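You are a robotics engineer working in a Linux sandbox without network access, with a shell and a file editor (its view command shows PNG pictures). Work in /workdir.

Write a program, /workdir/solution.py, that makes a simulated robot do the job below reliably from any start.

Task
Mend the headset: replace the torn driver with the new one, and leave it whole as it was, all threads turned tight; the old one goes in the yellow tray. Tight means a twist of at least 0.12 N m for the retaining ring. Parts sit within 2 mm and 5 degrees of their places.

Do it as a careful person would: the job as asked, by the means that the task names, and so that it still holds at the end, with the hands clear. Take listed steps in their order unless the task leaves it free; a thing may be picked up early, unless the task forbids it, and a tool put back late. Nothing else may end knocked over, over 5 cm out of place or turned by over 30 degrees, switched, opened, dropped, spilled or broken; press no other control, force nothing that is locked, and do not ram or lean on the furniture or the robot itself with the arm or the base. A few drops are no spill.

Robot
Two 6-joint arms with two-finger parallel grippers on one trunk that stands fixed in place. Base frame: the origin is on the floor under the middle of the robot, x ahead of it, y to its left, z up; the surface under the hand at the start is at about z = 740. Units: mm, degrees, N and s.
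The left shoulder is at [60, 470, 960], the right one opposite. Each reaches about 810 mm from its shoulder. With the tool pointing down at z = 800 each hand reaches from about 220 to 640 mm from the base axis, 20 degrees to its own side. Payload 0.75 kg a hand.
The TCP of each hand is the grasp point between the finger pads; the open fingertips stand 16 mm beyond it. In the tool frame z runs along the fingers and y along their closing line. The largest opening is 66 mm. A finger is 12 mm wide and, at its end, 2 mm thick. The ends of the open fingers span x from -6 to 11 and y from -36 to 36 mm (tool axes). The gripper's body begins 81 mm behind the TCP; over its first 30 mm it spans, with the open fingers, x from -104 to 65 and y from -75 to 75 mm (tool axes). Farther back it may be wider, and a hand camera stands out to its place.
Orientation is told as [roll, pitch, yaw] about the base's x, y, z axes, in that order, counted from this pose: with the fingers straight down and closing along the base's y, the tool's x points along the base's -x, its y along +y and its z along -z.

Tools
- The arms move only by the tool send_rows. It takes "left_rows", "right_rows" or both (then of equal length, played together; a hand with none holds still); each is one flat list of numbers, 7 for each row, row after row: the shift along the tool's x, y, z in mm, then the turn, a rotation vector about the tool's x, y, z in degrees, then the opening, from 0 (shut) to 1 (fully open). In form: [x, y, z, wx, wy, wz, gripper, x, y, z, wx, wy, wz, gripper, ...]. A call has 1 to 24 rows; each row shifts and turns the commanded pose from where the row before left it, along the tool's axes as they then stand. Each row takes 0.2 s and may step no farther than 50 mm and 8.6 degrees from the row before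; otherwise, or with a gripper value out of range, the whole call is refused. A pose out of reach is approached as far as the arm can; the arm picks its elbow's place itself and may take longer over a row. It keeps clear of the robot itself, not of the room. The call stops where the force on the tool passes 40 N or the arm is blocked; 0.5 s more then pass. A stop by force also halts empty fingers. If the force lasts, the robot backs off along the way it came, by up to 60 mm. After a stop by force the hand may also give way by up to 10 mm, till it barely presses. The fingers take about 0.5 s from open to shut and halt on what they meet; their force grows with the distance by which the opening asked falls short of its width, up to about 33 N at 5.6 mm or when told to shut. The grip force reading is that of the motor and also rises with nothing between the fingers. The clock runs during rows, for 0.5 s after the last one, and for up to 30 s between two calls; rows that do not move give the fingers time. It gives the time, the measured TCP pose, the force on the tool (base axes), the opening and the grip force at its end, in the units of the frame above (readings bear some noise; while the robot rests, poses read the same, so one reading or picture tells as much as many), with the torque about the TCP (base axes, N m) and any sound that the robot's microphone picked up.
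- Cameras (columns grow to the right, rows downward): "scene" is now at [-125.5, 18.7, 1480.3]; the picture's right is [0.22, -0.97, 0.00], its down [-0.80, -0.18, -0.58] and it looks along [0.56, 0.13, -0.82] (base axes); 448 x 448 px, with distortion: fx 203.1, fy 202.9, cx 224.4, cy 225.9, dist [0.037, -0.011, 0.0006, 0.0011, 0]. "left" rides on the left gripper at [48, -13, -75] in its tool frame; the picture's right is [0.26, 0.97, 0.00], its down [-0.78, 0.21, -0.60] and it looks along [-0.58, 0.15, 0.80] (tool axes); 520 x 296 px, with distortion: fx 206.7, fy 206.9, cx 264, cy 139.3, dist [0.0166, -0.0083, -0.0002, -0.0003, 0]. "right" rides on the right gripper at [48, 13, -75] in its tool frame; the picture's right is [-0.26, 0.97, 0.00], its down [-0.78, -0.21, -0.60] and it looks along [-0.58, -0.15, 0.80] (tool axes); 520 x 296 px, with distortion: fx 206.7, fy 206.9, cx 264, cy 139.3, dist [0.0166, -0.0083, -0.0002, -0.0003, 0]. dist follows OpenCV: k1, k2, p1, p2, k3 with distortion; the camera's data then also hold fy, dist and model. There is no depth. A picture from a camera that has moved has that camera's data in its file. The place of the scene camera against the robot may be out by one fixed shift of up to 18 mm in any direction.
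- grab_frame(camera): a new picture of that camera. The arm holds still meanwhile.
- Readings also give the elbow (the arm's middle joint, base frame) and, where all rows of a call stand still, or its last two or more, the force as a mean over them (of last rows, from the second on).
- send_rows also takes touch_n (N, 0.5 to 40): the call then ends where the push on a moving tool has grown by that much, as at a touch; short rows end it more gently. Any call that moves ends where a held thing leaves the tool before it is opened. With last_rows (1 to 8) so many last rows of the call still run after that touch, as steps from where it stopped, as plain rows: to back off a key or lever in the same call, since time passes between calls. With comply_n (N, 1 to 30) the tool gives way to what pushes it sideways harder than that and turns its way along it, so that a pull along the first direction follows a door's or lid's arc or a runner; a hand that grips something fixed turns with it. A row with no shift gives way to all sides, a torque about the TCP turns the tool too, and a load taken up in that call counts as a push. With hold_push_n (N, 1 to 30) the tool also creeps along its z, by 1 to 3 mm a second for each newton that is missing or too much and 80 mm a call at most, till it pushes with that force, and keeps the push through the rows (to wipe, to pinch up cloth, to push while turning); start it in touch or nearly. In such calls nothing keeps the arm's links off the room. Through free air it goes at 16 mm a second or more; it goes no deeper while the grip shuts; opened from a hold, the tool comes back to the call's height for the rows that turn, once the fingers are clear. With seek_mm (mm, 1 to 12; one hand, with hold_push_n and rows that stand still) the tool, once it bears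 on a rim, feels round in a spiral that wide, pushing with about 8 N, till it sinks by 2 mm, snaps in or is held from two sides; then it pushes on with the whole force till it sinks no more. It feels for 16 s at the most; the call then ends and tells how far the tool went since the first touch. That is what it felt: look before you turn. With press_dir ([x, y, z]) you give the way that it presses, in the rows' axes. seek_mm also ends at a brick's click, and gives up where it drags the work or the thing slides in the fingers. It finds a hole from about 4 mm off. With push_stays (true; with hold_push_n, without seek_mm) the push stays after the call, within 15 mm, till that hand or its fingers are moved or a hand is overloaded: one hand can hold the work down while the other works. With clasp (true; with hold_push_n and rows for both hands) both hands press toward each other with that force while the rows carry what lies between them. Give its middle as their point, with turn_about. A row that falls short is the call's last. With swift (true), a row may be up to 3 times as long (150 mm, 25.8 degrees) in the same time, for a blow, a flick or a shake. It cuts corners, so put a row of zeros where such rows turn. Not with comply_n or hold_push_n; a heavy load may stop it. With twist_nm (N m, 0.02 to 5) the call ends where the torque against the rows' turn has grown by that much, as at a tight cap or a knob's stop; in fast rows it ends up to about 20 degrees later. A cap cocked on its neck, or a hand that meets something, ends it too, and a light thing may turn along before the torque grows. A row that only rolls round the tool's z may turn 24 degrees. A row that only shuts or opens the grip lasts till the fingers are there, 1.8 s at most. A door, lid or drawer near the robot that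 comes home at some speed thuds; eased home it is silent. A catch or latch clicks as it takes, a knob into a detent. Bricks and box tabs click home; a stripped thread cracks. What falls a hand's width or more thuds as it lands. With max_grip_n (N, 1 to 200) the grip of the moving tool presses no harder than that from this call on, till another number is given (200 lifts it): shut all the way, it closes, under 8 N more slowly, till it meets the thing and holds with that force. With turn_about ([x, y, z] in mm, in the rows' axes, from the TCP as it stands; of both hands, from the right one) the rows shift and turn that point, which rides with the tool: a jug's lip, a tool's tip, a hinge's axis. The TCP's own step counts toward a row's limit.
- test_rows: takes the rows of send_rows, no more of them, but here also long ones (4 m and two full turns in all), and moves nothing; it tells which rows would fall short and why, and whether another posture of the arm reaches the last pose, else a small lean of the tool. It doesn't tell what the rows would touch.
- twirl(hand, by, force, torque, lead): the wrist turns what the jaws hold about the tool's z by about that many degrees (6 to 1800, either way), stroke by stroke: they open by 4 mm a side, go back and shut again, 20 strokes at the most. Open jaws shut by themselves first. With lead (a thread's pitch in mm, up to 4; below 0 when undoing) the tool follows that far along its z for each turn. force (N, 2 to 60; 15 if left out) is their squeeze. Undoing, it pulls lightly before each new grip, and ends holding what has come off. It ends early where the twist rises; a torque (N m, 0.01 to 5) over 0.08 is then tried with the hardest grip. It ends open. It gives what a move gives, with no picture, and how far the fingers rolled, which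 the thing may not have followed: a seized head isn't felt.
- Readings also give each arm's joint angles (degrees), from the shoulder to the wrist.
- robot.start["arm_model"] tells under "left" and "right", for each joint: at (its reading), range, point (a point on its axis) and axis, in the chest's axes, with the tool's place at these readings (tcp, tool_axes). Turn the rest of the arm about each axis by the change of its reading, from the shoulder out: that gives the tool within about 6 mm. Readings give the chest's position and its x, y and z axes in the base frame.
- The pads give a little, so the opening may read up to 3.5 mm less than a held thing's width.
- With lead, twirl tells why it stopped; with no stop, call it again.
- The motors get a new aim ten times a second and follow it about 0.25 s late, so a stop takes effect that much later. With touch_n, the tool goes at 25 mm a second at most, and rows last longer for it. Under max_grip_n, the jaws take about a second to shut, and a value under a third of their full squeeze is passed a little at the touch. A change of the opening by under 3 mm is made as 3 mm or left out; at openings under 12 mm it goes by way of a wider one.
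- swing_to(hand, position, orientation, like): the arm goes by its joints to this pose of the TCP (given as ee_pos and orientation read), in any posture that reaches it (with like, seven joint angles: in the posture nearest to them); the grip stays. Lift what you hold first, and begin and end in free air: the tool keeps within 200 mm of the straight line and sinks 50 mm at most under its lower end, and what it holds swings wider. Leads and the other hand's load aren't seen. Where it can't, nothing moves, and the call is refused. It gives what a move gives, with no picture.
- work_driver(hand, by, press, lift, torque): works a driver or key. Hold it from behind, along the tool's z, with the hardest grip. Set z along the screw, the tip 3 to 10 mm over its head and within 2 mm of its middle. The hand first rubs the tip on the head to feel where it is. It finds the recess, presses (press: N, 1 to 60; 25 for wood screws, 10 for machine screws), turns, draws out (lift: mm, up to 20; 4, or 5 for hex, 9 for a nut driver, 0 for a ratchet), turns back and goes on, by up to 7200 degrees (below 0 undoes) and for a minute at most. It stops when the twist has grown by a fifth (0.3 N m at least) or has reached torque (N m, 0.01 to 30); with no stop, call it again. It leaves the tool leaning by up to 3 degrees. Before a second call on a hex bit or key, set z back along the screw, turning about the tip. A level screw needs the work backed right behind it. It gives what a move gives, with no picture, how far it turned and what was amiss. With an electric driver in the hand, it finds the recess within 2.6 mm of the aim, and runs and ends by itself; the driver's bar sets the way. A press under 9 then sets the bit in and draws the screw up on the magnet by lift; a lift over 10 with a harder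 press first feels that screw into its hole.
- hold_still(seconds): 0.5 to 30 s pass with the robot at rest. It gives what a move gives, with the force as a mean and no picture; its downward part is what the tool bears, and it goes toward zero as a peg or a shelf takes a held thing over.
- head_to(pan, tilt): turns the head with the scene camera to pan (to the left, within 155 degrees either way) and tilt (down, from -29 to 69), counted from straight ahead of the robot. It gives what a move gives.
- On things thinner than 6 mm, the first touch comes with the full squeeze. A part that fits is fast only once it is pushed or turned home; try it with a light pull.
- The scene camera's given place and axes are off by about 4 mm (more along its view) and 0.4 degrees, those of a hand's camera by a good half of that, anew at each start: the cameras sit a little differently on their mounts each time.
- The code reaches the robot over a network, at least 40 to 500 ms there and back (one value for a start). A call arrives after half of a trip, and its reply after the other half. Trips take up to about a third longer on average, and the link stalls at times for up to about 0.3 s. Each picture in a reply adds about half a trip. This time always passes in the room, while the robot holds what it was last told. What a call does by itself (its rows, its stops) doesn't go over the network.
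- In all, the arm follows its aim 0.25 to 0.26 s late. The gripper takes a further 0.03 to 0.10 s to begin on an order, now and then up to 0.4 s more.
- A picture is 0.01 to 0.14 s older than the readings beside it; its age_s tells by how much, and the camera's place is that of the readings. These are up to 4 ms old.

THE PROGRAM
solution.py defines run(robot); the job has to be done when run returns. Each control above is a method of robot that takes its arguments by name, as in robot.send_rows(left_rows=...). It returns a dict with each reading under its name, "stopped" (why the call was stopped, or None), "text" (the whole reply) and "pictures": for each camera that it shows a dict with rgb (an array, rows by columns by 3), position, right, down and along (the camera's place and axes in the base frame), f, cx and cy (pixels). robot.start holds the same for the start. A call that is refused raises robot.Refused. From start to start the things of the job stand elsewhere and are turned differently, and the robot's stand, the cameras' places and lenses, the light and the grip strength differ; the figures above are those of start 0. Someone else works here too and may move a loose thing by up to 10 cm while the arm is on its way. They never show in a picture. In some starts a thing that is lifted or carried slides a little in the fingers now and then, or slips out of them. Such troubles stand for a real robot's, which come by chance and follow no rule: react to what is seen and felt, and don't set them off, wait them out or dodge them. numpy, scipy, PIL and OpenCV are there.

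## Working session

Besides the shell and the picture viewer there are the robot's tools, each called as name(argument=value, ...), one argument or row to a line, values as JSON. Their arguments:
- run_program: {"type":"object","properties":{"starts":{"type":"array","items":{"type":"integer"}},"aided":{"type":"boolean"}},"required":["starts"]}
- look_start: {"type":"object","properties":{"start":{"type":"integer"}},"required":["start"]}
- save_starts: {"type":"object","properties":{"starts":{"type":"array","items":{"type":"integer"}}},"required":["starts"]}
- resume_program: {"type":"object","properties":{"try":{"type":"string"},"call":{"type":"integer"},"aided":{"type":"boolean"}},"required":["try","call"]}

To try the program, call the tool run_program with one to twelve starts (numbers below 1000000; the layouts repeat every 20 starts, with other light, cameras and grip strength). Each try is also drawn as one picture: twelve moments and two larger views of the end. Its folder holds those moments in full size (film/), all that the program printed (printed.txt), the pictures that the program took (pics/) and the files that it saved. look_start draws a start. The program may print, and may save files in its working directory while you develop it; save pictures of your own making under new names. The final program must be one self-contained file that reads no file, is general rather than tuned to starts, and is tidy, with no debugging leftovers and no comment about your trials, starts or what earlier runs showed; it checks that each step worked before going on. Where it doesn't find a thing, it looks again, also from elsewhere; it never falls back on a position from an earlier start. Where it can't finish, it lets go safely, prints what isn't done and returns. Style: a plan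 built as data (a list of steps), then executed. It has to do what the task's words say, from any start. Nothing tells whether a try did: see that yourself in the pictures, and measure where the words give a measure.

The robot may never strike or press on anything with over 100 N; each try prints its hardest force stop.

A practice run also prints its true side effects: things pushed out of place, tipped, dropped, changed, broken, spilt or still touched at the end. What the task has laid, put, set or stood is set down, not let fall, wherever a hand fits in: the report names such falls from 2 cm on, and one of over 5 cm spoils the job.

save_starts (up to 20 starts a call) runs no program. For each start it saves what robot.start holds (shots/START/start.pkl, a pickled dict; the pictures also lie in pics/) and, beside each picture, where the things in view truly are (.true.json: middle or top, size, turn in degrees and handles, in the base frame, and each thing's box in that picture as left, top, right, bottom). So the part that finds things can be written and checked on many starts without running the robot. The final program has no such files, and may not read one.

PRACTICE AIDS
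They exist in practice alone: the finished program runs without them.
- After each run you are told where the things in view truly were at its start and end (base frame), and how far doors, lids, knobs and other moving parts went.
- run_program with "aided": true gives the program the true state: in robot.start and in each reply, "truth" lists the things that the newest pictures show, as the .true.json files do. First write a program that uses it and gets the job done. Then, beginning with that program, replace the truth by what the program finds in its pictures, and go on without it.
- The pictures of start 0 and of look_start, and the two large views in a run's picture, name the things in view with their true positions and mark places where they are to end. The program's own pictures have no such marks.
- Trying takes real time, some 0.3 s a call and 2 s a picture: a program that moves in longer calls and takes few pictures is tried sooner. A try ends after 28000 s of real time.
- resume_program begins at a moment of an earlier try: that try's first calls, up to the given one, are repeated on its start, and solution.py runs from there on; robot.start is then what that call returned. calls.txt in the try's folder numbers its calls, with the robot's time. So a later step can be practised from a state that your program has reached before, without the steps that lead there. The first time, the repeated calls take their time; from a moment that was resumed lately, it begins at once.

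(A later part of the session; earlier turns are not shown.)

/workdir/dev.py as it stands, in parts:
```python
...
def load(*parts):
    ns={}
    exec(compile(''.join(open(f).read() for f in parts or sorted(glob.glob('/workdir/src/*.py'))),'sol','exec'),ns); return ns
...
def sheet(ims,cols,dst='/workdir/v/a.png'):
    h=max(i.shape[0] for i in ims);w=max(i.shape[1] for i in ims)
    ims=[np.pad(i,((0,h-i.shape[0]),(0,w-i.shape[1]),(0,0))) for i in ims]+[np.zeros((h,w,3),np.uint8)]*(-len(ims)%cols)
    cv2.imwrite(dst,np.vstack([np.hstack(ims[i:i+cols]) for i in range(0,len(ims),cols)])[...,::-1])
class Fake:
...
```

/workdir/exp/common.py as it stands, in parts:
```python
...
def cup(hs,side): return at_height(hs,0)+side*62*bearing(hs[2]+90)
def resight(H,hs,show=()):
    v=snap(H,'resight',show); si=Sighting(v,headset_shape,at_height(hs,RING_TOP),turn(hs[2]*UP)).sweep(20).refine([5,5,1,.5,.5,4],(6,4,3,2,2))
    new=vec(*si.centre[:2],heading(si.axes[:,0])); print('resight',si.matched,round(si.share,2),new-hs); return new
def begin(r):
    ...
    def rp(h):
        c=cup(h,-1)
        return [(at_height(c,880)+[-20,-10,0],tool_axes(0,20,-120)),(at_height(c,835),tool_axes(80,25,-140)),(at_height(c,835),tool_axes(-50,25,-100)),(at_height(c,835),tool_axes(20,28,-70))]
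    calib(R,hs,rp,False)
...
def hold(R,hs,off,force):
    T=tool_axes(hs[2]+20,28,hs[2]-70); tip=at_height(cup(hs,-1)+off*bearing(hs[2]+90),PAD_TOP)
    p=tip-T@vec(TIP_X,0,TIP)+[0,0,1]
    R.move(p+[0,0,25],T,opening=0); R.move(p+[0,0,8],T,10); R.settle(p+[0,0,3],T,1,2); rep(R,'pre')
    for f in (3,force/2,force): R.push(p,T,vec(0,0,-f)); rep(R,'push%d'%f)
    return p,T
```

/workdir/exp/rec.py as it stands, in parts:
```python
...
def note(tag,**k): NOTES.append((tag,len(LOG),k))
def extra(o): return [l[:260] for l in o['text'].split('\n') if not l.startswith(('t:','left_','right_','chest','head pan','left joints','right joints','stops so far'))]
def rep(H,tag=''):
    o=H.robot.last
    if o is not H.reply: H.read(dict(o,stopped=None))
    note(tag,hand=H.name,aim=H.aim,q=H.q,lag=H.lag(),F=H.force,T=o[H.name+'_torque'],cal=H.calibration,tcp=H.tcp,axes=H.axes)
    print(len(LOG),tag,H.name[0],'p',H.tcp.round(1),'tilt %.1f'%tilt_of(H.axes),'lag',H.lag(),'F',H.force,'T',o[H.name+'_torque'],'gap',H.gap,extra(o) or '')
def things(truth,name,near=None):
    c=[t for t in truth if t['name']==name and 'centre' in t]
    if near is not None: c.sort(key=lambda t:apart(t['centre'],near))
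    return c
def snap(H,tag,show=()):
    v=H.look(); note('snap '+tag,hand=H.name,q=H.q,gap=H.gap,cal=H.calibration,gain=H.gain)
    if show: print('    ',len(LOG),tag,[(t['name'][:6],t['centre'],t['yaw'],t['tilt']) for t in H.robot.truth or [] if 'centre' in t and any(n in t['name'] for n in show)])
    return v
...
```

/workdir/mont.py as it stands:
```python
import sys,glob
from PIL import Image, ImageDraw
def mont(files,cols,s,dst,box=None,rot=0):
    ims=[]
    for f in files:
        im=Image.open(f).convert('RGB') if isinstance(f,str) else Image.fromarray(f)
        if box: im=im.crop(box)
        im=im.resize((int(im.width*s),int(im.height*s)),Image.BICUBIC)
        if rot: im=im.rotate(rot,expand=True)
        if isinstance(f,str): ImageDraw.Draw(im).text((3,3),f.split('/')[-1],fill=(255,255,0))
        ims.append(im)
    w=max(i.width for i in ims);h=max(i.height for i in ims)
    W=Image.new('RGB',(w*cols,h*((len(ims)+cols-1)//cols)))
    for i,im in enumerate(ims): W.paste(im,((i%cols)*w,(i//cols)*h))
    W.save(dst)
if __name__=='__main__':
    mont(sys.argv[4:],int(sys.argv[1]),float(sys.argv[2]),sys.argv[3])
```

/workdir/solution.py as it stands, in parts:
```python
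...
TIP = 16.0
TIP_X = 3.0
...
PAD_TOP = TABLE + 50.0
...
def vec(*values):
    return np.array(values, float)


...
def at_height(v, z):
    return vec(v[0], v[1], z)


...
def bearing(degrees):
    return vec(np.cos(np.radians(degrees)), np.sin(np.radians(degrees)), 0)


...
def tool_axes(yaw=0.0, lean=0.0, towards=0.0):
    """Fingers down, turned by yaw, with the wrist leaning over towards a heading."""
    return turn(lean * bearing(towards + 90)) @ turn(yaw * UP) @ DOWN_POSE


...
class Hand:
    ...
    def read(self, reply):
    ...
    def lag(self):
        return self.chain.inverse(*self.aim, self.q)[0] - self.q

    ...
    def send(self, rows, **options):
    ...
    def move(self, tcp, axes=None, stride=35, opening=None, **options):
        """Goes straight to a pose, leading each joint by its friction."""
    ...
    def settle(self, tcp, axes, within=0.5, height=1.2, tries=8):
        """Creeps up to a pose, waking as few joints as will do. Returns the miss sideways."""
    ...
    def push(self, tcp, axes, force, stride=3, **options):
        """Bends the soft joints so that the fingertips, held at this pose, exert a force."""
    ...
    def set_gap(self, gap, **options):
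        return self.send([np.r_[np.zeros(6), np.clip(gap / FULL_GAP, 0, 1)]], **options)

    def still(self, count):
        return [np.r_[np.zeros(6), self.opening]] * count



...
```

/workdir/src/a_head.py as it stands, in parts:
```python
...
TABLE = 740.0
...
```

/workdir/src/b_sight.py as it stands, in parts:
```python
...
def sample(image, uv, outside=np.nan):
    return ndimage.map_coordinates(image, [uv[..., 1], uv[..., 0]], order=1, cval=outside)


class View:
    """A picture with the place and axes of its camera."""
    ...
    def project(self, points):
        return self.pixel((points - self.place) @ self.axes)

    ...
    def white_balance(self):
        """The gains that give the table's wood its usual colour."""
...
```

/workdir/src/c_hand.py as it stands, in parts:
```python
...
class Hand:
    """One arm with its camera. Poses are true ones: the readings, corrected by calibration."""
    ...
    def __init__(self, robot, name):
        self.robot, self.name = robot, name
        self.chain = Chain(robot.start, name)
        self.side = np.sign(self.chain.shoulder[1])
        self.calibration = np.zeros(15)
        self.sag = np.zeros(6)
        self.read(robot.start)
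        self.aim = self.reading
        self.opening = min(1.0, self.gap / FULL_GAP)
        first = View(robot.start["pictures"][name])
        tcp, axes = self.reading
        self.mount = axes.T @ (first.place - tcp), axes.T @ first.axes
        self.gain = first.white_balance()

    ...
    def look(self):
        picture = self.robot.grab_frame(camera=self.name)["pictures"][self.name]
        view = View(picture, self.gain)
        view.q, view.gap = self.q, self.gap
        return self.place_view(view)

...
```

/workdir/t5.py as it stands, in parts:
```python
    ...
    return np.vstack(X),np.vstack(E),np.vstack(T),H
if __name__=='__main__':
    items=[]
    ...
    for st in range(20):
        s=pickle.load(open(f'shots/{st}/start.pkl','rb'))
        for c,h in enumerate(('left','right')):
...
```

View /workdir/v/a.png

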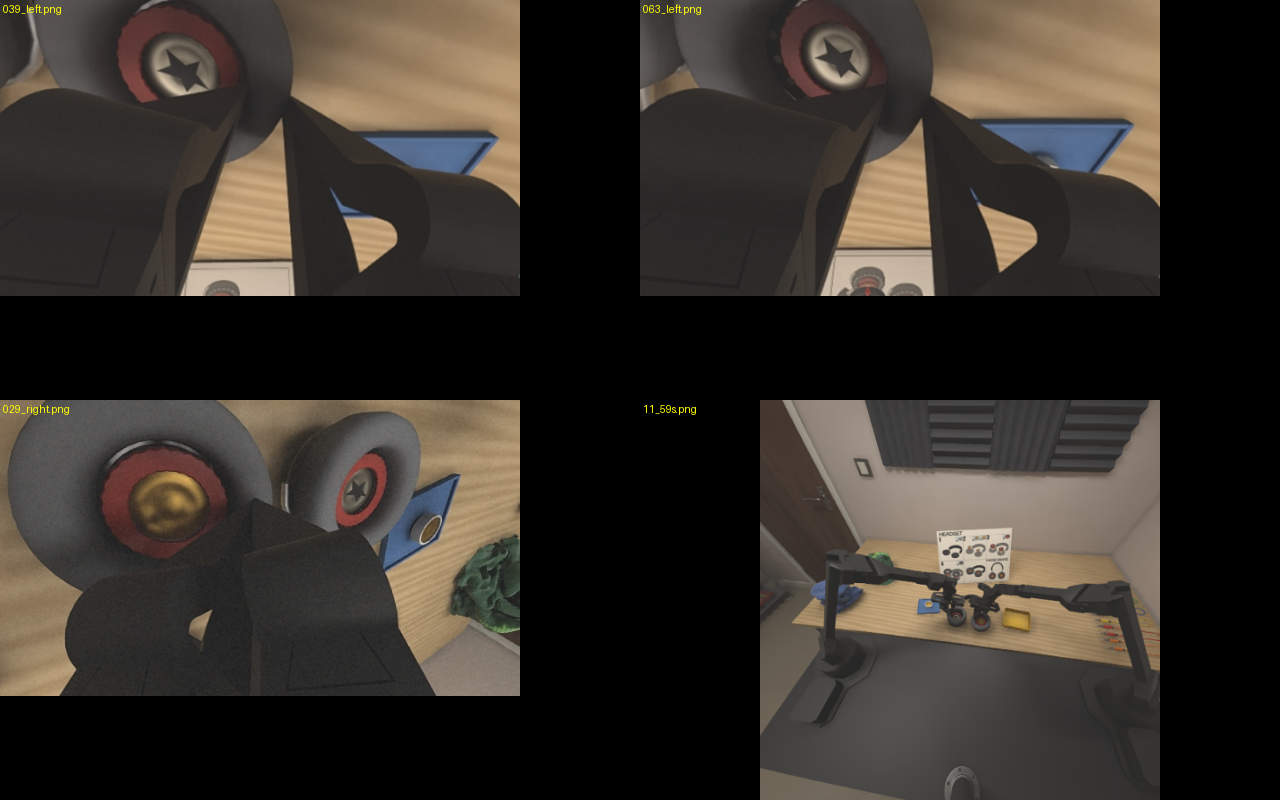

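```bash
cd /workdir; cat > t8.py <<'E'
from dev import *
import json
ims=[]
X,Y=np.meshgrid(np.arange(700,100,-4.),np.arange(620,-420,-4.),indexing='ij'); P=np.stack([X,Y,np.full_like(X,TABLE)],-1)
for st in range(20):
    s=pickle.load(open(f'shots/{st}/start.pkl','rb')); v=View(s['pictures']['scene']); g=v.white_balance()
    uv=v.project(P); im=np.stack([sample(v.rgb[...,k],uv,0) for k in range(3)],-1)*g
    im=np.clip(im,0,255).astype(np.uint8).copy()
    for sy in (470,-470): cv2.circle(im,(int((620-sy)/4),int((700-60)/4)),150,(0,255,255),1)
    cv2.putText(im,str(st),(3,14),0,.5,(255,255,0),1); ims.append(im)
sheet(ims,5)
E
python3 t8.py
```

```text
(no output)
```

View /workdir/v/a.png

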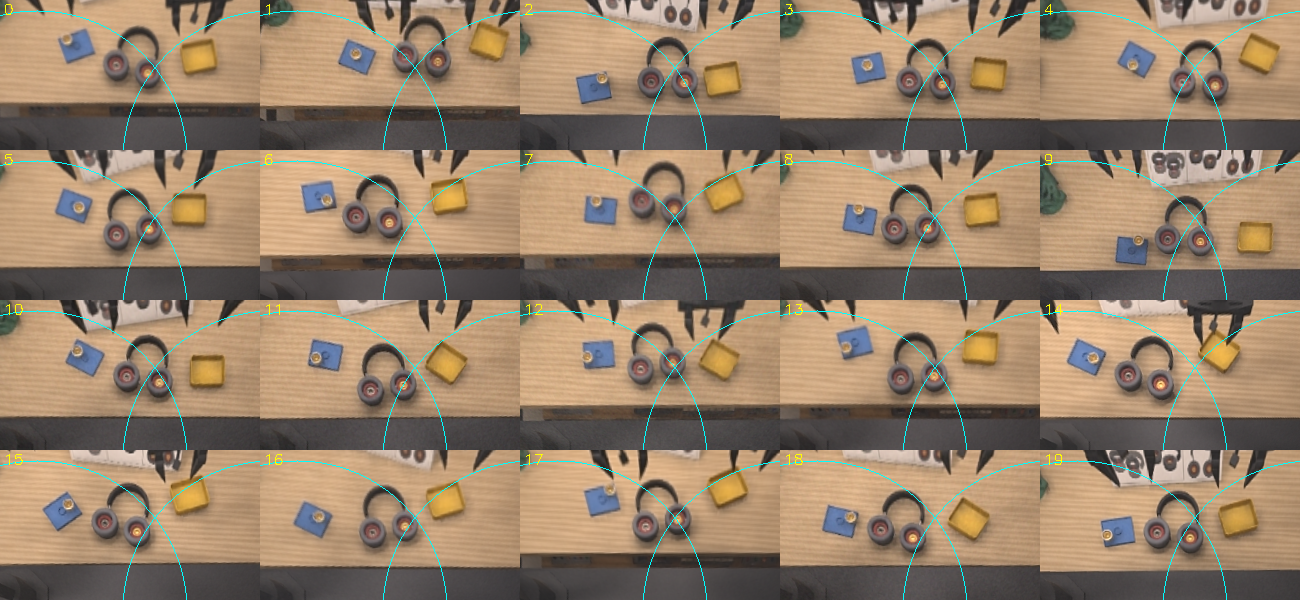

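```bash
cd /workdir; python3 - <<'E'
s=open('exp/common.py').read()
s=s.replace("T=tool_axes(hs[2]+20,28,hs[2]-70)","T=tool_axes(hs[2]+25,43,hs[2]-65)").replace("(at_height(c,835),tool_axes(20,28,-70))","(at_height(c,835),tool_axes(20,40,-65))")
open('exp/common.py','w').write(s)
E
cat > exp/e9.py <<'E'
def grip_at(L,p,T,gap):
    L.move(p+[0,0,25],T,opening=gap/66); L.settle(p+[0,0,16],T,.7,2); L.move(p+[0,0,2],T,5); L.settle(p,T,.6,.8); rep(L,'at')
    L.set_gap(0); rep(L,'shut')
def main(r):
    L,R,hs=begin(r); A=('ear pad',)
    hp,hT=hold(R,hs,39,16); snap(R,'held')
    T=tool_axes(hs[2]); L.move(at_height(cup(hs,1),840)+30*bearing(hs[2]+90),T); hs=resight(L,hs)
    T=tool_axes(hs[2]); p=at_height(cup(hs,1)+39*bearing(hs[2]+90),PAD_TOP-9.5)-T@vec(TIP_X,0,TIP)
    grip_at(L,p,T,34); p=L.tcp
    L.move(p+[0,0,10],T,2); rep(L,'up10'); L.move(p+[0,0,25],T,4); rep(L,'up25'); snap(L,'pad up',A); snap(R,'pad up')
    d=vec(315,350,p[2]-24)
    L.move(at_height(d,p[2]+25),T); L.move(d+[0,0,8],T); snap(L,'pad over',A); L.move(d-[0,0,2],T,3); rep(L,'pad down'); L.set_gap(34); L.move(d+[0,0,50],T); L.move(d+[0,-39,60],T,opening=1); snap(L,'pad parked',A)
    snap(R,'bare'); c=cup(hs,1)
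    for y,z in ((0,860),(0,820),(60,820),(110,820)):
        L.move(at_height(c,z),tool_axes(y)); snap(L,'bare')
    T=tool_axes(0); p=at_height(c,769+TIP); B=('ring',)
    grip_at(L,p,T,64); snap(L,'ring',B)
    for k in (2,2,2,2,2,5,5,10,20):
        L.send([[0,0,0,0,0,-k,0]]+L.still(2)); rep(L,'undo%d'%k)
    snap(L,'ring',B)
    L.send([[0,0,0,0,0,-10,0]]*5); rep(L,'undo'); snap(L,'ring',B)
    for s in range(8):
        L.set_gap(62); L.send([[0,0,0,0,0,20,62/66]]*5); L.settle(p+[0,0,.5*s],T,.7,1,3); L.set_gap(0)
        L.send([[0,0,-.1,0,0,-10,0]]*10); rep(L,'stroke'); snap(L,'ring',B)
    snap(R,'ring')
E
cat src/*.py exp/rec.py exp/common.py exp/e9.py > solution.py
```

```text
(no output)
```

run_program(
  starts=[3],
  aided=true,
)

```text
start 3: the program ran to its end; ended at 159 s after 142 calls; force stops 0; side effects: hp ring left is still touched; hp pad right is still touched; picture: runs/009_start3/film.png
truly, at the start (base frame, mm): studio headset middle [413.0, 36.0, 753.0], turned -94.0 degrees; new driver middle [424.0, 265.0, 754.0], turned -78.0 degrees; good driver middle [342.0, -21.0, 767.0], turned -94.0 degrees; retaining ring middle [350.0, 102.0, 771.0], turned -94.0 degrees; ear pad middle [350.0, 102.0, 777.0], turned -94.0 degrees; retaining ring middle [342.0, -21.0, 771.0], turned -94.0 degrees; ear pad middle [342.0, -21.0, 777.0], turned -94.0 degrees; torn driver middle [350.0, 102.0, 767.0], turned -94.0 degrees; scrap top [392.0, -200.0, 744.0], turned -97.0 degrees; yellow tray middle [392.0, -200.0, 754.0], turned -97.0 degrees; blue spares tray middle [424.0, 265.0, 745.0], turned -78.0 degrees; headset leaflet middle [734.0, 50.0, 873.0], turned -77.0 degrees
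truly, at the end (base frame, mm): studio headset middle [413.0, 37.0, 753.0], turned -94.0 degrees; new driver middle [424.0, 265.0, 754.0], turned -78.0 degrees; good driver middle [342.0, -20.0, 767.0], turned -94.0 degrees; retaining ring middle [350.0, 104.0, 774.0], turned 85.0 degrees; ear pad middle [300.0, 300.0, 753.0], turned -94.0 degrees; retaining ring middle [342.0, -20.0, 771.0], turned -94.0 degrees; ear pad middle [342.0, -20.0, 777.0], turned -94.0 degrees; torn driver middle [350.0, 103.0, 767.0], turned -94.0 degrees; scrap top [392.0, -200.0, 744.0], turned -97.0 degrees; blue spares tray middle [424.0, 265.0, 745.0], turned -78.0 degrees; yellow tray middle [392.0, -200.0, 754.0], turned -97.0 degrees; headset leaflet middle [734.0, 50.0, 873.0], turned -77.0 degrees
-0.33  0.33  0.71 -0.18 -0.03  0.61] F [-0.5  0.6  3.2] T [0.32, -0.05, -0.18] gap 51.1 
81 undo20 l p [362.2 113.3 784.6] tilt 0.1 lag [-0.32  0.33  0.72 -0.2  -0.03  0.77] F [-3.1  1.7  3.2] T [0.06, -0.08, -0.19] gap 51.1 
     82 ring [('retain', [350.0, 103.0, 772.0], -45.0, 0), ('retain', [342.0, -21.0, 771.0], -94.0, 0)]
83 undo l p [362.9 113.2 784.9] tilt 0.1 lag [-0.28  0.33  0.78 -0.16  0.03  0.55] F [-2.7  0.3  3.2] T [-0.11, -0.04, -0.15] gap 51.1 
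     84 ring [('retain', [350.0, 103.0, 772.0], 5.0, 0), ('retain', [342.0, -21.0, 771.0], -94.0, 0)]
90 stroke l p [363.  113.3 786.4] tilt 0.5 lag [-0.22 -0.98  0.39 -0.27  0.06  0.48] F [ 6.2 -6.7 -0.6] T [0.1, 0.09, -0.11] gap 50.7 
     91 ring [('retain', [351.0, 103.0, 774.0], 105.0, 0), ('retain', [342.0, -20.0, 771.0], -94.0, 0)]
98 stroke l p [362.5 114.  785.7] tilt 0.3 lag [-0.27 -1.05  0.61 -0.2   0.23  0.7 ] F [ 4.4 -3.9  0.1] T [-0.02, -0.05, -0.11] gap 50.7 
     99 ring [('retain', [350.0, 104.0, 775.0], -154.0, 0), ('retain', [342.0, -20.0, 771.0], -94.0, 0)]
106 stroke l p [362.2 114.1 787.1] tilt 0.0 lag [ 0.4  -0.99  0.58  0.12  0.07  0.54] F [ 3.5 -1.5  0.9] T [-0.11, -0.1, -0.06] gap 51.1 
     107 ring [('retain', [350.0, 104.0, 774.0], -55.0, 1), ('retain', [342.0, -20.0, 771.0], -94.0, 0)]
114 stroke l p [362.6 112.2 787.1] tilt 0.2 lag [ 0.26  0.08  0.43 -0.11 -0.05  0.76] F [-0.4  1.5  1.9] T [-0.06, 0.02, -0.06] gap 50.3 
     115 ring [('retain', [350.0, 104.0, 775.0], 44.0, 0), ('retain', [342.0, -20.0, 771.0], -94.0, 0)]
121 stroke l p [362.7 114.5 786.7] tilt 0.6 lag [ 0.2  -0.01  0.28 -0.06 -0.35  0.49] F [0.1 0.5 4.7] T [0.2, 0.14, -0.16] gap 51.1 
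     122 ring [('retain', [350.0, 104.0, 774.0], 143.0, 1), ('retain', [342.0, -20.0, 771.0], -94.0, 0)]
127 stroke l p [362.3 112.3 789. ] tilt 0.2 lag [ 0.1  -1.06  0.39 -0.13 -0.02  0.31] F [ 2.9 -1.8 -3.7] T [-0.09, -0.07, -0.09] gap 50.3 
     128 ring [('retain', [350.0, 103.0, 775.0], -117.0, 1), ('retain', [342.0, -20.0, 771.0], -94.0, 0)]
133 stroke l p [362.2 114.1 788.1] tilt 0.2 lag [ 0.23 -0.88  0.45 -0.06  0.1   0.42] F [ 2.3 -3.1 -0.1] T [-0.03, 0.0, -0.04] gap 51.1 
     134 ring [('retain', [350.0, 104.0, 774.0], -16.0, 1), ('retain', [342.0, -20.0, 771.0], -94.0, 0)]
140 stroke l p [361.9 113.8 788.9] tilt 0.3 lag [ 0.19 -0.86  0.36  0.05 -0.12  0.45] F [ 4.  -3.6  0.4] T [0.07, 0.1, -0.08] gap 50.3 
     141 ring [('retain', [350.0, 104.0, 774.0], 85.0, 1), ('retain', [342.0, -20.0, 771.0], -94.0, 0)]
```

```bash
cd /workdir; head -c -2900 runs/009_start3/printed.txt | cut -c1-220 | sed 's/np.float64//g'
```

```text
true [346.    40.5   -3.72]
cal left [(186, (0.98)), (148, (0.99)), (211, (0.97)), (120, (1.0))] [ 0.03  0.01  0.2  -4.26 -1.43  0.02 -3.75 -0.14  2.61 -0.17  0.22 -0.08 -0.   -0.   -0.77] [358.89  51.24  -3.
cal right [(188, (0.99)), (172, (0.78)), (133, (1.0)), (151, (0.96))] [-0.4  -0.02  0.01  4.45 -1.86  1.27  1.1   1.76  0.58 -0.13  0.13 -0.12 15.59  2.36  2.36] [358.89  51.24  -3
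24 pre r p [364.9  20.1 805.6] tilt 43.2 lag [-0.52 -1.27  0.74  0.29 -0.25 -0.45] F [ 6.9  7.4 -3.5] T [-0.05, 0.05, 0.01] gap 0.0 
25 push3 r p [363.9  18.  803. ] tilt 42.8 lag [ 0.01  0.74  0.2   0.08 -0.24 -0.17] F [-2.9 -4.1  5.3] T [-0.02, -0.03, 0.02] gap 0.0 
26 push8 r p [364.   18.  802.8] tilt 42.9 lag [ 0.05  1.73  0.87 -0.76 -0.47 -0.38] F [-0.8 -1.4 13.9] T [0.03, 0.22, 0.09] gap 0.0 
27 push16 r p [364.1  17.9 802.8] tilt 42.9 lag [ 0.06  2.94  1.53 -1.89 -0.66 -0.33] F [ 1.5 -0.9 22.7] T [0.22, 0.42, 0.13] gap 0.0 
resight 109 0.89 [-0.41  0.37 -0.35]
43 at l p [367.9 151.9 796.3] tilt 0.5 lag [-0.24 -0.84  0.37 -0.14  0.24  0.25] F [ 6.6 -5.9 -3.1] T [0.08, 0.07, -0.06] gap 34.0 
44 shut l p [367.9 151.9 796.3] tilt 0.5 lag [-0.24 -0.84  0.37 -0.14  0.24  0.25] F [ 4.5 -5.   0.2] T [0.12, -0.04, -0.05] gap 18.9 
45 up10 l p [367.8 151.1 807. ] tilt 0.2 lag [ 0.24 -0.97 -0.31 -0.06  0.07 -0.01] F [ 0.   0.1 -4.3] T [-0.02, -0.03, 0.0] gap 18.9 ['heard: pop']
46 up25 l p [368.6 150.8 822.4] tilt 0.2 lag [-0.29 -1.02 -0.14 -0.27  0.02  0.65] F [ 1.9 -0.8 -3.6] T [0.09, 0.01, -0.09] gap 18.9 
     47 pad up [('ear pa', [351.0, 101.0, 803.0], -94.0, 0), ('ear pa', [342.0, -21.0, 777.0], -94.0, 0)]
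     51 pad over [('ear pa', [300.0, 301.0, 760.0], -95.0, 1), ('ear pa', [342.0, -21.0, 777.0], -94.0, 0)]
52 pad down l p [312.5 347.9 771.4] tilt 0.5 lag [-0.59  1.05  0.55 -1.39 -0.44  1.18] F [-3.9  0.5 20. ] T [0.15, 0.04, -0.01] gap 18.9 
     56 pad parked [('ear pa', [300.0, 300.0, 753.0], -94.0, 0), ('ear pa', [342.0, -21.0, 777.0], -94.0, 0)]
70 at l p [362.7 113.3 785. ] tilt 0.2 lag [-0.32  0.43  0.61 -0.07  0.2  -0.3 ] F [ 0.3 -2.3  2.7] T [0.14, 0.03, 0.06] gap 65.9 
71 shut l p [362.1 113.5 784.3] tilt 0.2 lag [-0.31  0.26  0.8  -0.19 -0.16 -0.23] F [-0.9 -0.2  5.7] T [0.03, 0.01, 0.08] gap 51.1 
     72 ring [('retain', [350.0, 103.0, 771.0], -94.0, 0), ('retain', [342.0, -21.0, 771.0], -94.0, 0)]
73 undo2 l p [362.1 113.5 784.3] tilt 0.1 lag [-0.3   0.29  0.73 -0.22 -0.07  0.8 ] F [ 0.4 -0.3  5.4] T [-0.02, 0.11, -0.35] gap 51.1 
74 undo2 l p [362.1 113.5 784.3] tilt 0.1 lag [-0.31  0.31  0.69 -0.2  -0.01  0.88] F [ 1.7 -3.7  4.6] T [0.1, 0.15, -0.36] gap 51.1 
75 undo2 l p [362.1 113.6 784.3] tilt 0.1 lag [-0.31  0.35  0.63 -0.18  0.06  0.88] F [ 2.  -1.9  6.4] T [0.08, 0.14, -0.3] gap 51.1 
76 undo2 l p [362.1 113.6 784.3] tilt 0.1 lag [-0.32  0.37  0.58 -0.17  0.13  0.77] F [ 3.4 -4.7  6.4] T [0.27, 0.16, -0.31] gap 51.1 
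77 undo2 l p [362.1 113.6 784.4] tilt 0.0 lag [-0.35  0
```

```bash
cd /workdir; grep -E "undo|heard" runs/009_start3/printed.txt | cut -c1-200 | tail -9; ls runs/009_start3/pics | grep png | tr '\n' ' '
```

```text
74 undo2 l p [362.1 113.5 784.3] tilt 0.1 lag [-0.31  0.31  0.69 -0.2  -0.01  0.88] F [ 1.7 -3.7  4.6] T [0.1, 0.15, -0.36] gap 51.1 
75 undo2 l p [362.1 113.6 784.3] tilt 0.1 lag [-0.31  0.35  0.63 -0.18  0.06  0.88] F [ 2.  -1.9  6.4] T [0.08, 0.14, -0.3] gap 51.1 
76 undo2 l p [362.1 113.6 784.3] tilt 0.1 lag [-0.32  0.37  0.58 -0.17  0.13  0.77] F [ 3.4 -4.7  6.4] T [0.27, 0.16, -0.31] gap 51.1 
77 undo2 l p [362.1 113.6 784.4] tilt 0.0 lag [-0.35  0.34  0.65 -0.08  0.03  1.  ] F [ 2.5 -2.6  4.3] T [0.37, -0.05, -0.4] gap 51.1 
78 undo5 l p [362.1 113.6 784.4] tilt 0.1 lag [-0.32  0.35  0.65 -0.15  0.01  0.97] F [-1.  -0.2  3.5] T [0.22, -0.14, -0.31] gap 51.1 
79 undo5 l p [362.  113.5 784.4] tilt 0.1 lag [-0.36  0.32  0.71 -0.1  -0.06  0.71] F [-2.7  1.8  3.2] T [0.16, -0.13, -0.26] gap 51.1 
80 undo10 l p [362.1 113.4 784.5] tilt 0.1 lag [-0.33  0.33  0.71 -0.18 -0.03  0.61] F [-0.5  0.6  3.2] T [0.32, -0.05, -0.18] gap 51.1 
81 undo20 l p [362.2 113.3 784.6] tilt 0.1 lag [-0.32  0.33  0.72 -0.2  -0.03  0.77] F [-3.1  1.7  3.2] T [0.06, -0.08, -0.19] gap 51.1 
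83 undo l p [362.9 113.2 784.9] tilt 0.1 lag [-0.28  0.33  0.78 -0.16  0.03  0.55] F [-2.7  0.3  3.2] T [-0.11, -0.04, -0.15] gap 51.1 
000_left.png 000_right.png 000_scene.png 003_left.png 005_left.png 008_left.png 010_left.png 014_right.png 017_right.png 019_right.png 022_right.png 034_right.png 036_left.png 056_left.png 057_right.png 060_left.png 066_left.png 067_right.png 069_left.png 072_left.png 074_left.png 076_left.png 085_left.png 096_left.png 099_left.png 107_left.png 117_left.png 126_left.png 135_left.png 143_left.png 150_left.png 157_left.png 165_left.png 166_right.png 
```

```bash
cd /workdir; P=runs/009_start3/pics; python3 mont.py 3 1.0 v/a.png $P/{056_left,066_left,067_right,069_left,072_left,076_left,085_left,165_left,166_right}.png
```

```text
(no output)
```

View /workdir/v/a.png

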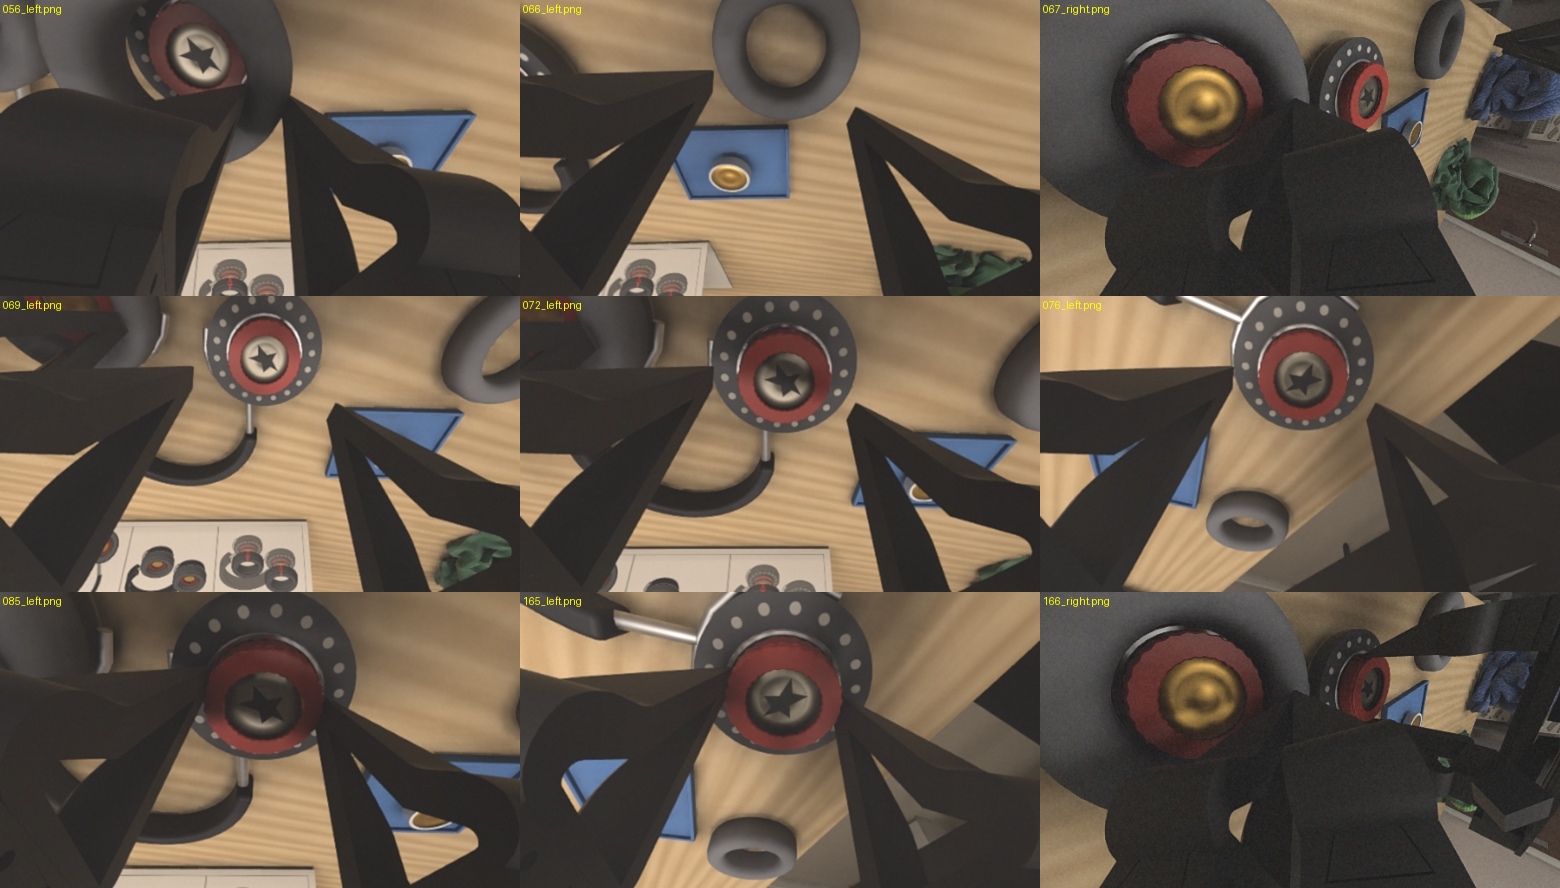

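```bash
cd /workdir; cat >> exp/common.py <<'E'
def grip_at(L,p,T,gap,say=True):
    L.move(p+[0,0,25],T,opening=gap/66); L.settle(p+[0,0,16],T,.7,2); L.move(p+[0,0,2],T,5); L.settle(p,T,.6,.8)
    L.set_gap(0)
    if say: rep(L,'shut')
def tr(r,name,near):
    t=things(r.truth,name,near)
    return (t[0]['centre'],t[0]['yaw'],t[0]['tilt']) if t else None
E
cat > exp/e10.py <<'E'
def main(r):
    L,R,hs=begin(r); A=('ear pad',)
    hp,hT=hold(R,hs,39,16); snap(R,'held')
    T=tool_axes(hs[2]); L.move(at_height(cup(hs,1),840)+30*bearing(hs[2]+90),T); hs=resight(L,hs)
    Tp=T=tool_axes(hs[2]); p=at_height(cup(hs,1)+39*bearing(hs[2]+90),PAD_TOP-9.5)-T@vec(TIP_X,0,TIP)
    grip_at(L,p,T,34); pp=p=L.tcp
    L.move(p+[0,0,10],T,2); L.move(p+[0,0,25],T,4)
    pd=d=vec(315,420,p[2]-24)
    L.move(at_height(d,p[2]+25),T); L.move(d+[0,0,8],T); L.move(d-[0,0,.5],T,3); pd=L.tcp; L.set_gap(34); L.move(d+[0,0,50],T)
    for z in (840,815): L.move(at_height(d,z)+[-10,-39,0],T,opening=1); snap(L,'pad parked')
    c=cup(hs,1); L.move(at_height(d,830),T); L.move(at_height(c,830),T); snap(L,'bare')
    T=tool_axes(0); T1=tool_axes(100); p=at_height(c,769+TIP)
    grip_at(L,p,T,64)
    for s in range(4):
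        if s: L.set_gap(62); L.send([[0,0,0,0,0,20,62/66]]*5); L.settle(p+[0,0,1*s],T,.7,1,3); L.set_gap(0)
        L.send([[0,0,-.1,0,0,-10,0]]*10); rep(L,'stroke'); snap(L,'ring'); print('    ',tr(r,'retaining ring',c))
    pr=L.tcp
    L.move(pr+[0,0,8],T1,2); rep(L,'ring up'); L.move(pr+[0,0,25],T1,4); snap(L,'ring up'); snap(R,'ring up'); print('    ',tr(r,'retaining ring',c),tr(r,'torn driver',c))
    rd=vec(300,240,pr[2]-28); L.move(at_height(rd,pr[2]+25),T1); L.move(rd+[0,0,8],T1); snap(L,'ring over'); L.move(rd-[0,0,1],T1,3); rep(L,'ring down'); rd=L.tcp; L.set_gap(64); L.move(rd+[0,0,40],T1); snap(L,'ring parked'); print('    ',tr(r,'retaining ring',rd))
    L.move(rd+[0,0,50],T); snap(L,'ring parked')
    n=vec(*things(r.start['truth'],'new driver')[0]['centre'])+[9,14,0]
    for z,y in ((830,0),(800,0),(800,70)): L.move(at_height(n,z),tool_axes(y)); snap(L,'new')
    L.move(at_height(n,830),T)
    for z,y in ((830,0),(805,0),(805,90)): L.move(at_height(c,z),tool_axes(y)); snap(L,'driver in cup')
    snap(R,'driver in cup')
    p=at_height(c,769.5)-T@vec(TIP_X,0,TIP); grip_at(L,p,T,52); pv=L.tcp; snap(L,'driver held')
    L.move(pv+[0,0,10],T,2); rep(L,'driver up'); L.move(pv+[0,0,25],T,4); snap(L,'driver up'); snap(R,'driver up'); print('    ',tr(r,'torn driver',c))
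    for dd in ((-45,0,25),(-50,0,50),(0,-50,25)):
        L.move(pv+dd,T); snap(L,'empty')
    snap(R,'empty')
    for off in ((2.5,0),(1.2,0),(0,0)):
        q=pv+[*off,0]; L.move(q+[0,0,22],T); L.settle(q+[0,0,15],T,.4,2); L.move(q+[0,0,6],T,2); rep(L,'in6 %s'%(off,)); L.move(q-[0,0,2],T,2); rep(L,'in'); snap(L,'in'); print('    ',tr(r,'torn driver',c),tr(r,'good driver',c))
    L.set_gap(52); L.move(pv+[0,0,40],T); snap(L,'in'); print('    ',tr(r,'torn driver',c))
    L.move(at_height(rd,830),T1); grip_at(L,rd,T1,64); L.move(at_height(rd,pr[2]+25),T1); L.move(pr+[0,0,25],T1); L.settle(pr+[0,0,14],T1,.5,2); snap(L,'ring over cup'); L.move(pr+[0,0,1],T1,2); rep(L,'ring on')
    L.push(pr-[0,0,1],T1,vec(0,0,-3)); rep(L,'ring pushed'); snap(L,'ring on'); print('    ',tr(r,'retaining ring',c))
    for s in range(5):
        if s: L.set_gap(62); L.send([[0,0,0,0,0,-20,62/66]]*5); L.settle(pr-[0,0,1*s],T1,.7,1,3); L.set_gap(0)
        done=False; tz=[]
        for k in range(10):
            L.send([[0,0,.05,0,0,5,0]]*2); tz.append((round(-L.lag()[5],2),r.last['left_torque'][2])); note('tight',lag=L.lag(),T=r.last['left_torque'])
            if extra(r.last): print(extra(r.last))
            if -L.lag()[5]>1.0: done=True; break
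        print(' '.join('%.2f/%.2f'%x for x in tz)); snap(L,'tight'); print('    ',L.tcp,tr(r,'retaining ring',c))
        if done: break
    L.set_gap(62); L.move(pr+[0,0,40],T); snap(L,'ring done')
    L.move(at_height(pd,830),Tp); grip_at(L,pd,Tp,34); L.move(at_height(pd,pp[2]+25),Tp); L.move(pp+[0,0,25],Tp); L.settle(pp+[0,0,17],Tp,.5,2); snap(L,'pad over cup'); L.move(pp+[0,0,6],Tp,2); rep(L,'pad on')
    for f in (0,5,10,15,20):
        L.push(pp,Tp,vec(0,0,-f)); rep(L,'pad push%d'%f); snap(L,'pad on'); print('    ',tr(r,'ear pad',c))
    L.move(pp,Tp); L.set_gap(34); L.move(pp+[0,0,40],Tp); snap(L,'done'); snap(R,'done')
E
cat src/*.py exp/rec.py exp/common.py exp/e10.py > solution.py
```

```text
(no output)
```

run_program(
  starts=[3],
  aided=true,
)

```text
start 3: the program ran to its end; ended at 257 s after 249 calls; force stops 1, the hardest at 40 N; side effects: none; picture: runs/010_start3/film.png
truly, at the start (base frame, mm): studio headset middle [413.0, 36.0, 753.0], turned -94.0 degrees; new driver middle [424.0, 265.0, 754.0], turned -78.0 degrees; good driver middle [342.0, -21.0, 767.0], turned -94.0 degrees; retaining ring middle [350.0, 102.0, 771.0], turned -94.0 degrees; ear pad middle [350.0, 102.0, 777.0], turned -94.0 degrees; retaining ring middle [342.0, -21.0, 771.0], turned -94.0 degrees; ear pad middle [342.0, -21.0, 777.0], turned -94.0 degrees; torn driver middle [350.0, 102.0, 767.0], turned -94.0 degrees; scrap top [392.0, -200.0, 744.0], turned -97.0 degrees; yellow tray middle [392.0, -200.0, 754.0], turned -97.0 degrees; blue spares tray middle [424.0, 265.0, 745.0], turned -78.0 degrees; headset leaflet middle [734.0, 50.0, 873.0], turned -77.0 degrees
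truly, at the end (base frame, mm): studio headset middle [412.0, 38.0, 753.0], turned -93.0 degrees; new driver middle [424.0, 265.0, 754.0], turned -78.0 degrees; good driver middle [343.0, -21.0, 767.0], turned -93.0 degrees; retaining ring middle [349.0, 103.0, 773.0], turned 165.0 degrees; ear pad middle [349.0, 103.0, 778.0], turned -98.0 degrees; retaining ring middle [343.0, -21.0, 771.0], turned -93.0 degrees; ear pad middle [343.0, -21.0, 777.0], turned -93.0 degrees; torn driver middle [349.0, 103.0, 767.0], turned -163.0 degrees; scrap top [392.0, -200.0, 744.0], turned -97.0 degrees; blue spares tray middle [424.0, 265.0, 745.0], turned -78.0 degrees; yellow tray middle [392.0, -200.0, 754.0], turned -97.0 degrees; headset leaflet middle [734.0, 50.0, 873.0], turned -77.0 degrees
, -0.13] gap 38.5 
159 in l p [366.6 114.  790.9] tilt 0.1 lag [ 0.31  2.38 -0.86  0.01 -0.68 -0.47] F [-7.  10.1 16.8] T [0.36, 0.11, 0.05] gap 38.5 
     ([351.0, 103.0, 772.0], -94.0, 0) ([344.0, -22.0, 767.0], -93.0, 0)
170 in6 (0, 0) l p [364.2 115.9 790.8] tilt 0.3 lag [-0.42  1.71 -0.37 -0.34  0.45  0.23] F [ 1.4 -2.4  9.5] T [0.2, -0.07, -0.08] gap 38.5 
171 in l p [365.2 114.1 790.8] tilt 0.2 lag [ 0.14  2.42 -1.07 -0.24 -0.52 -0.47] F [-7.1  9.2 17.2] T [0.4, 0.28, 0.03] gap 38.5 
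     ([349.0, 103.0, 772.0], -94.0, 1) ([344.0, -23.0, 767.0], -93.0, 0)
     ([352.0, 101.0, 767.0], -94.0, 0)
189 shut l p [299.6 237.4 760.6] tilt 0.5 lag [-0.57  1.22 -0.8  -0.79  0.74  0.24] F [-2.8  3.   3.6] T [-0.11, -0.05, -0.09] gap 51.1 
194 ring on l p [361.3 116.3 795.5] tilt 0.1 lag [-0.47  2.24 -0.29 -0.5  -0.21 -0.1 ] F [-5.4  4.8 15.7] T [0.09, 0.08, 0.01] gap 51.1 
195 ring pushed l p [361.6 115.9 795.4] tilt 0.2 lag [-0.15  2.28 -0.51 -0.39 -0.13  0.25] F [-7.1  7.6 17. ] T [-0.05, -0.08, -0.08] gap 51.1 
     ([350.0, 104.0, 781.0], -57.0, 2)
0.19/0.04 0.55/0.10 0.47/0.12 0.76/0.15 0.41/0.08 0.63/0.15 0.72/0.12 0.58/0.13 0.59/0.16 0.60/0.06
     [363.1  114.11 787.79] ([351.0, 103.0, 774.0], -155.0, 3)
0.86/0.17 0.65/0.11 0.94/0.16 1.00/0.19
     [361.84 114.13 788.04] ([350.0, 102.0, 774.0], 165.0, 0)
224 shut l p [313.4 413.6 768. ] tilt 1.2 lag [-0.31  0.25 -1.17 -3.35  1.05  2.99] F [-4.4  0.1  2.5] T [0.04, 0.1, 0.03] gap 12.9 
234 pad on l p [363.7 153.7 798.9] tilt 0.5 lag [-0.6   0.95 -0.42 -0.32  0.61 -0.45] F [-1.1  0.5  1.8] T [-0.01, -0.04, 0.1] gap 18.9 
235 pad push0 l p [365.6 151.9 798.5] tilt 0.3 lag [-0.29  0.81 -0.97 -0.51  0.88  0.21] F [-0.8  1.6  1.6] T [0.08, 0.05, -0.09] gap 18.9 
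     ([350.0, 102.0, 783.0], -98.0, 1)
237 pad push5 l p [364.4 152.8 794.2] tilt 0.1 lag [-0.31  1.32 -0.49 -0.65  1.03  0.13] F [ 1.7 -1.9  4.5] T [0.04, 0.15, -0.02] gap 18.9 
     ([349.0, 103.0, 778.0], -98.0, 0)
239 pad push10 l p [364.8 153.1 793.4] tilt 0.0 lag [-0.28  2.03 -0.03 -0.69  1.19  0.12] F [ 1.1 -1.5 12.6] T [-0.22, 0.09, -0.06] gap 18.9 
     ([349.0, 103.0, 778.0], -98.0, 0)
241 pad push15 l p [364.6 153.3 792.6] tilt 0.2 lag [-0.33  2.52  0.31 -0.6   1.14 -0.33] F [-1.1  0.5 15.8] T [-0.47, -0.02, -0.09] gap 18.9 
     ([349.0, 104.0, 778.0], -98.0, 1)
243 pad push20 l p [364.7 153.4 792.4] tilt 0.2 lag [-0.31  3.1   0.64 -0.67  1.13 -0.31] F [ 1.6 -1.6 21.5] T [-0.33, 0.06, 0.0] gap 18.9 
     ([349.0, 104.0, 778.0], -98.0, 1)
```

```bash
cd /workdir; head -c -2700 runs/010_start3/printed.txt | tail -n +9 | cut -c1-220 | sed 's/np.float64//g'
```

```text
38 shut l p [364.8 152.2 795.3] tilt 0.4 lag [ 0.17  0.42  0.47 -0.4  -0.08  0.08] F [-0.2  0.   4.5] T [-0.07, 0.13, 0.14] gap 19.2 
61 shut l p [361.1 113.8 785. ] tilt 0.2 lag [ 0.29 -0.96  0.3  -0.43  0.14 -0.25] F [ 3.4 -4.6 -1.5] T [-0.08, -0.04, 0.13] gap 51.1 
62 stroke l p [361.1 113.1 786.1] tilt 0.1 lag [ 0.2  -1.03  0.45 -0.36  0.05  0.87] F [ 4.3 -4.1 -1.1] T [-0.04, 0.12, -0.15] gap 51.1 
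     ([349.0, 103.0, 772.0], 5.0, 0)
68 stroke l p [361.4 115.4 786.8] tilt 0.5 lag [-0.15  0.41  0.35 -0.38 -0.78  0.62] F [-1.6  0.2  7. ] T [0.15, 0.24, -0.14] gap 50.7 
     ([349.0, 103.0, 773.0], 105.0, 0)
76 stroke l p [361.1 114.5 786.8] tilt 0.3 lag [ 0.28  0.41  0.2  -0.11 -0.14  0.36] F [ 1.9 -0.8  4.7] T [0.16, 0.13, -0.18] gap 50.7 
     ([349.0, 103.0, 773.0], -155.0, 1)
83 stroke l p [361.5 114.7 788.4] tilt 0.4 lag [-0.1   0.5   0.27 -0.35 -0.24  0.55] F [-0.9  0.7  4.9] T [0.09, 0.15, -0.09] gap 51.1 
     ([349.0, 103.0, 773.0], -57.0, 0)
85 ring up l p [359.9 115.9 795.7] tilt 0.4 lag [ 0.39 -0.98  0.4  -0.32 -0.2   0.56] F [ 4.9 -5.  -3.5] T [-0.1, -0.1, -0.07] gap 51.1 
     ([350.0, 102.0, 800.0], -56.0, 1) ([349.0, 104.0, 767.0], -93.0, 0)
92 ring down l p [300.  237.  761.6] tilt 0.4 lag [-0.52  1.   -0.44 -0.83 -0.49  0.49] F [-6.4  5.2 12.1] T [0.13, 0.39, 0.0] gap 51.1 
     ([292.0, 227.0, 747.0], -57.0, 0)
124 shut l p [365.9 114.  785.6] tilt 0.3 lag [-0.02  0.44 -0.38 -0.29 -0.1   0.33] F [-4.   3.1  0.8] T [-0.1, -0.02, 0.01] gap 38.5 
126 driver up l p [366.4 113.1 796. ] tilt 0.1 lag [ 0.36 -1.2  -0.31 -0.25 -0.16  0.13] F [-0.3  0.4 -5.3] T [-0.12, -0.03, -0.08] gap 38.5 
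     ([351.0, 103.0, 793.0], -94.0, 0)
  STOP 134 stopped in row 3 (left hand): the force on the tool passed its limit at 40 N (the readings are from after the stop) (hand on the other arm); the commanded pose is now the measured one
146 in6 (2.5, 0) l p [366.1 115.8 790.8] tilt 0.5 lag [-0.31  1.31  0.15 -0.3   0.    0.49] F [ 2.5 -1.1  8.1] T [0.22, 0.13, -0.03] gap 38.5 
147 in l p [367.3 114.3 790.9] tilt 0.1 lag [-0.34  2.13 -0.74 -0.47 -0.76  0.03] F [-7.7  9.2 14.7] T [0.2, 0.17, -0.05] gap 38
```

```bash
cd /workdir; cat > show.py <<'E'
import sys
from dev import *
def frames(run):
    s,LOG,N=pickle.load(open(f'runs/{run}/log.pkl','rb'))
    return s,LOG,[(tag[5:],i,k) for tag,i,k in N if tag.startswith('snap ')]
def view_of(s,LOG,i,k):
    r=Fake(s); H=Hand(r,k['hand']); H.calibration=k['cal']; H.q=k['q']; H.gap=k['gap']; r.next=LOG[i-1][2]; return H,H.look()
if __name__=='__main__':
    s,LOG,F=frames(sys.argv[1])
    if len(sys.argv)==2: print([(i,t,k['hand'][0]) for t,i,k in F]); sys.exit()
    cols=int(sys.argv[2]); sc=float(sys.argv[3]); box=eval(sys.argv[4]); ims=[]
    for i in map(int,sys.argv[5:]):
        im=list(LOG[i-1][2]['pictures'].values())[0]['rgb']
        if box: im=im[box[1]:box[3],box[0]:box[2]]
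        im=cv2.resize(np.ascontiguousarray(im),None,fx=sc,fy=sc,interpolation=cv2.INTER_CUBIC); cv2.putText(im,str(i),(3,14),0,.5,(255,255,0),1); ims.append(im)
    sheet(ims,cols)
E
python3 show.py 010_start3
```

```text
[(3, 'cal', 'l'), (5, 'cal', 'l'), (7, 'cal', 'l'), (9, 'cal', 'l'), (12, 'cal', 'r'), (14, 'cal', 'r'), (16, 'cal', 'r'), (18, 'cal', 'r'), (24, 'held', 'r'), (26, 'resight', 'l'), (47, 'pad parked', 'l'), (49, 'pad parked', 'l'), (52, 'bare', 'l'), (63, 'ring', 'l'), (69, 'ring', 'l'), (77, 'ring', 'l'), (84, 'ring', 'l'), (87, 'ring up', 'l'), (88, 'ring up', 'r'), (91, 'ring over', 'l'), (95, 'ring parked', 'l'), (97, 'ring parked', 'l'), (99, 'new', 'l'), (101, 'new', 'l'), (103, 'new', 'l'), (106, 'driver in cup', 'l'), (108, 'driver in cup', 'l'), (110, 'driver in cup', 'l'), (111, 'driver in cup', 'r'), (125, 'driver held', 'l'), (128, 'driver up', 'l'), (129, 'driver up', 'r'), (131, 'empty', 'l'), (133, 'empty', 'l'), (135, 'empty', 'l'), (136, 'empty', 'r'), (148, 'in', 'l'), (160, 'in', 'l'), (172, 'in', 'l'), (175, 'in', 'l'), (193, 'ring over cup', 'l'), (196, 'ring on', 'l'), (207, 'tight', 'l'), (217, 'tight', 'l'), (220, 'ring done', 'l'), (233, 'pad over cup', 'l'), (236, 'pad on', 'l'), (238, 'pad on', 'l'), (240, 'pad on', 'l'), (242, 'pad on', 'l'), (244, 'pad on', 'l'), (248, 'done', 'l'), (249, 'done', 'r')]
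```

```bash
cd /workdir; python3 show.py 010_start3 4 1.8 "(160,0,370,190)" 87 95 101 108 125 128 131 133 148 175 193 196
```

```text
(no output)
```

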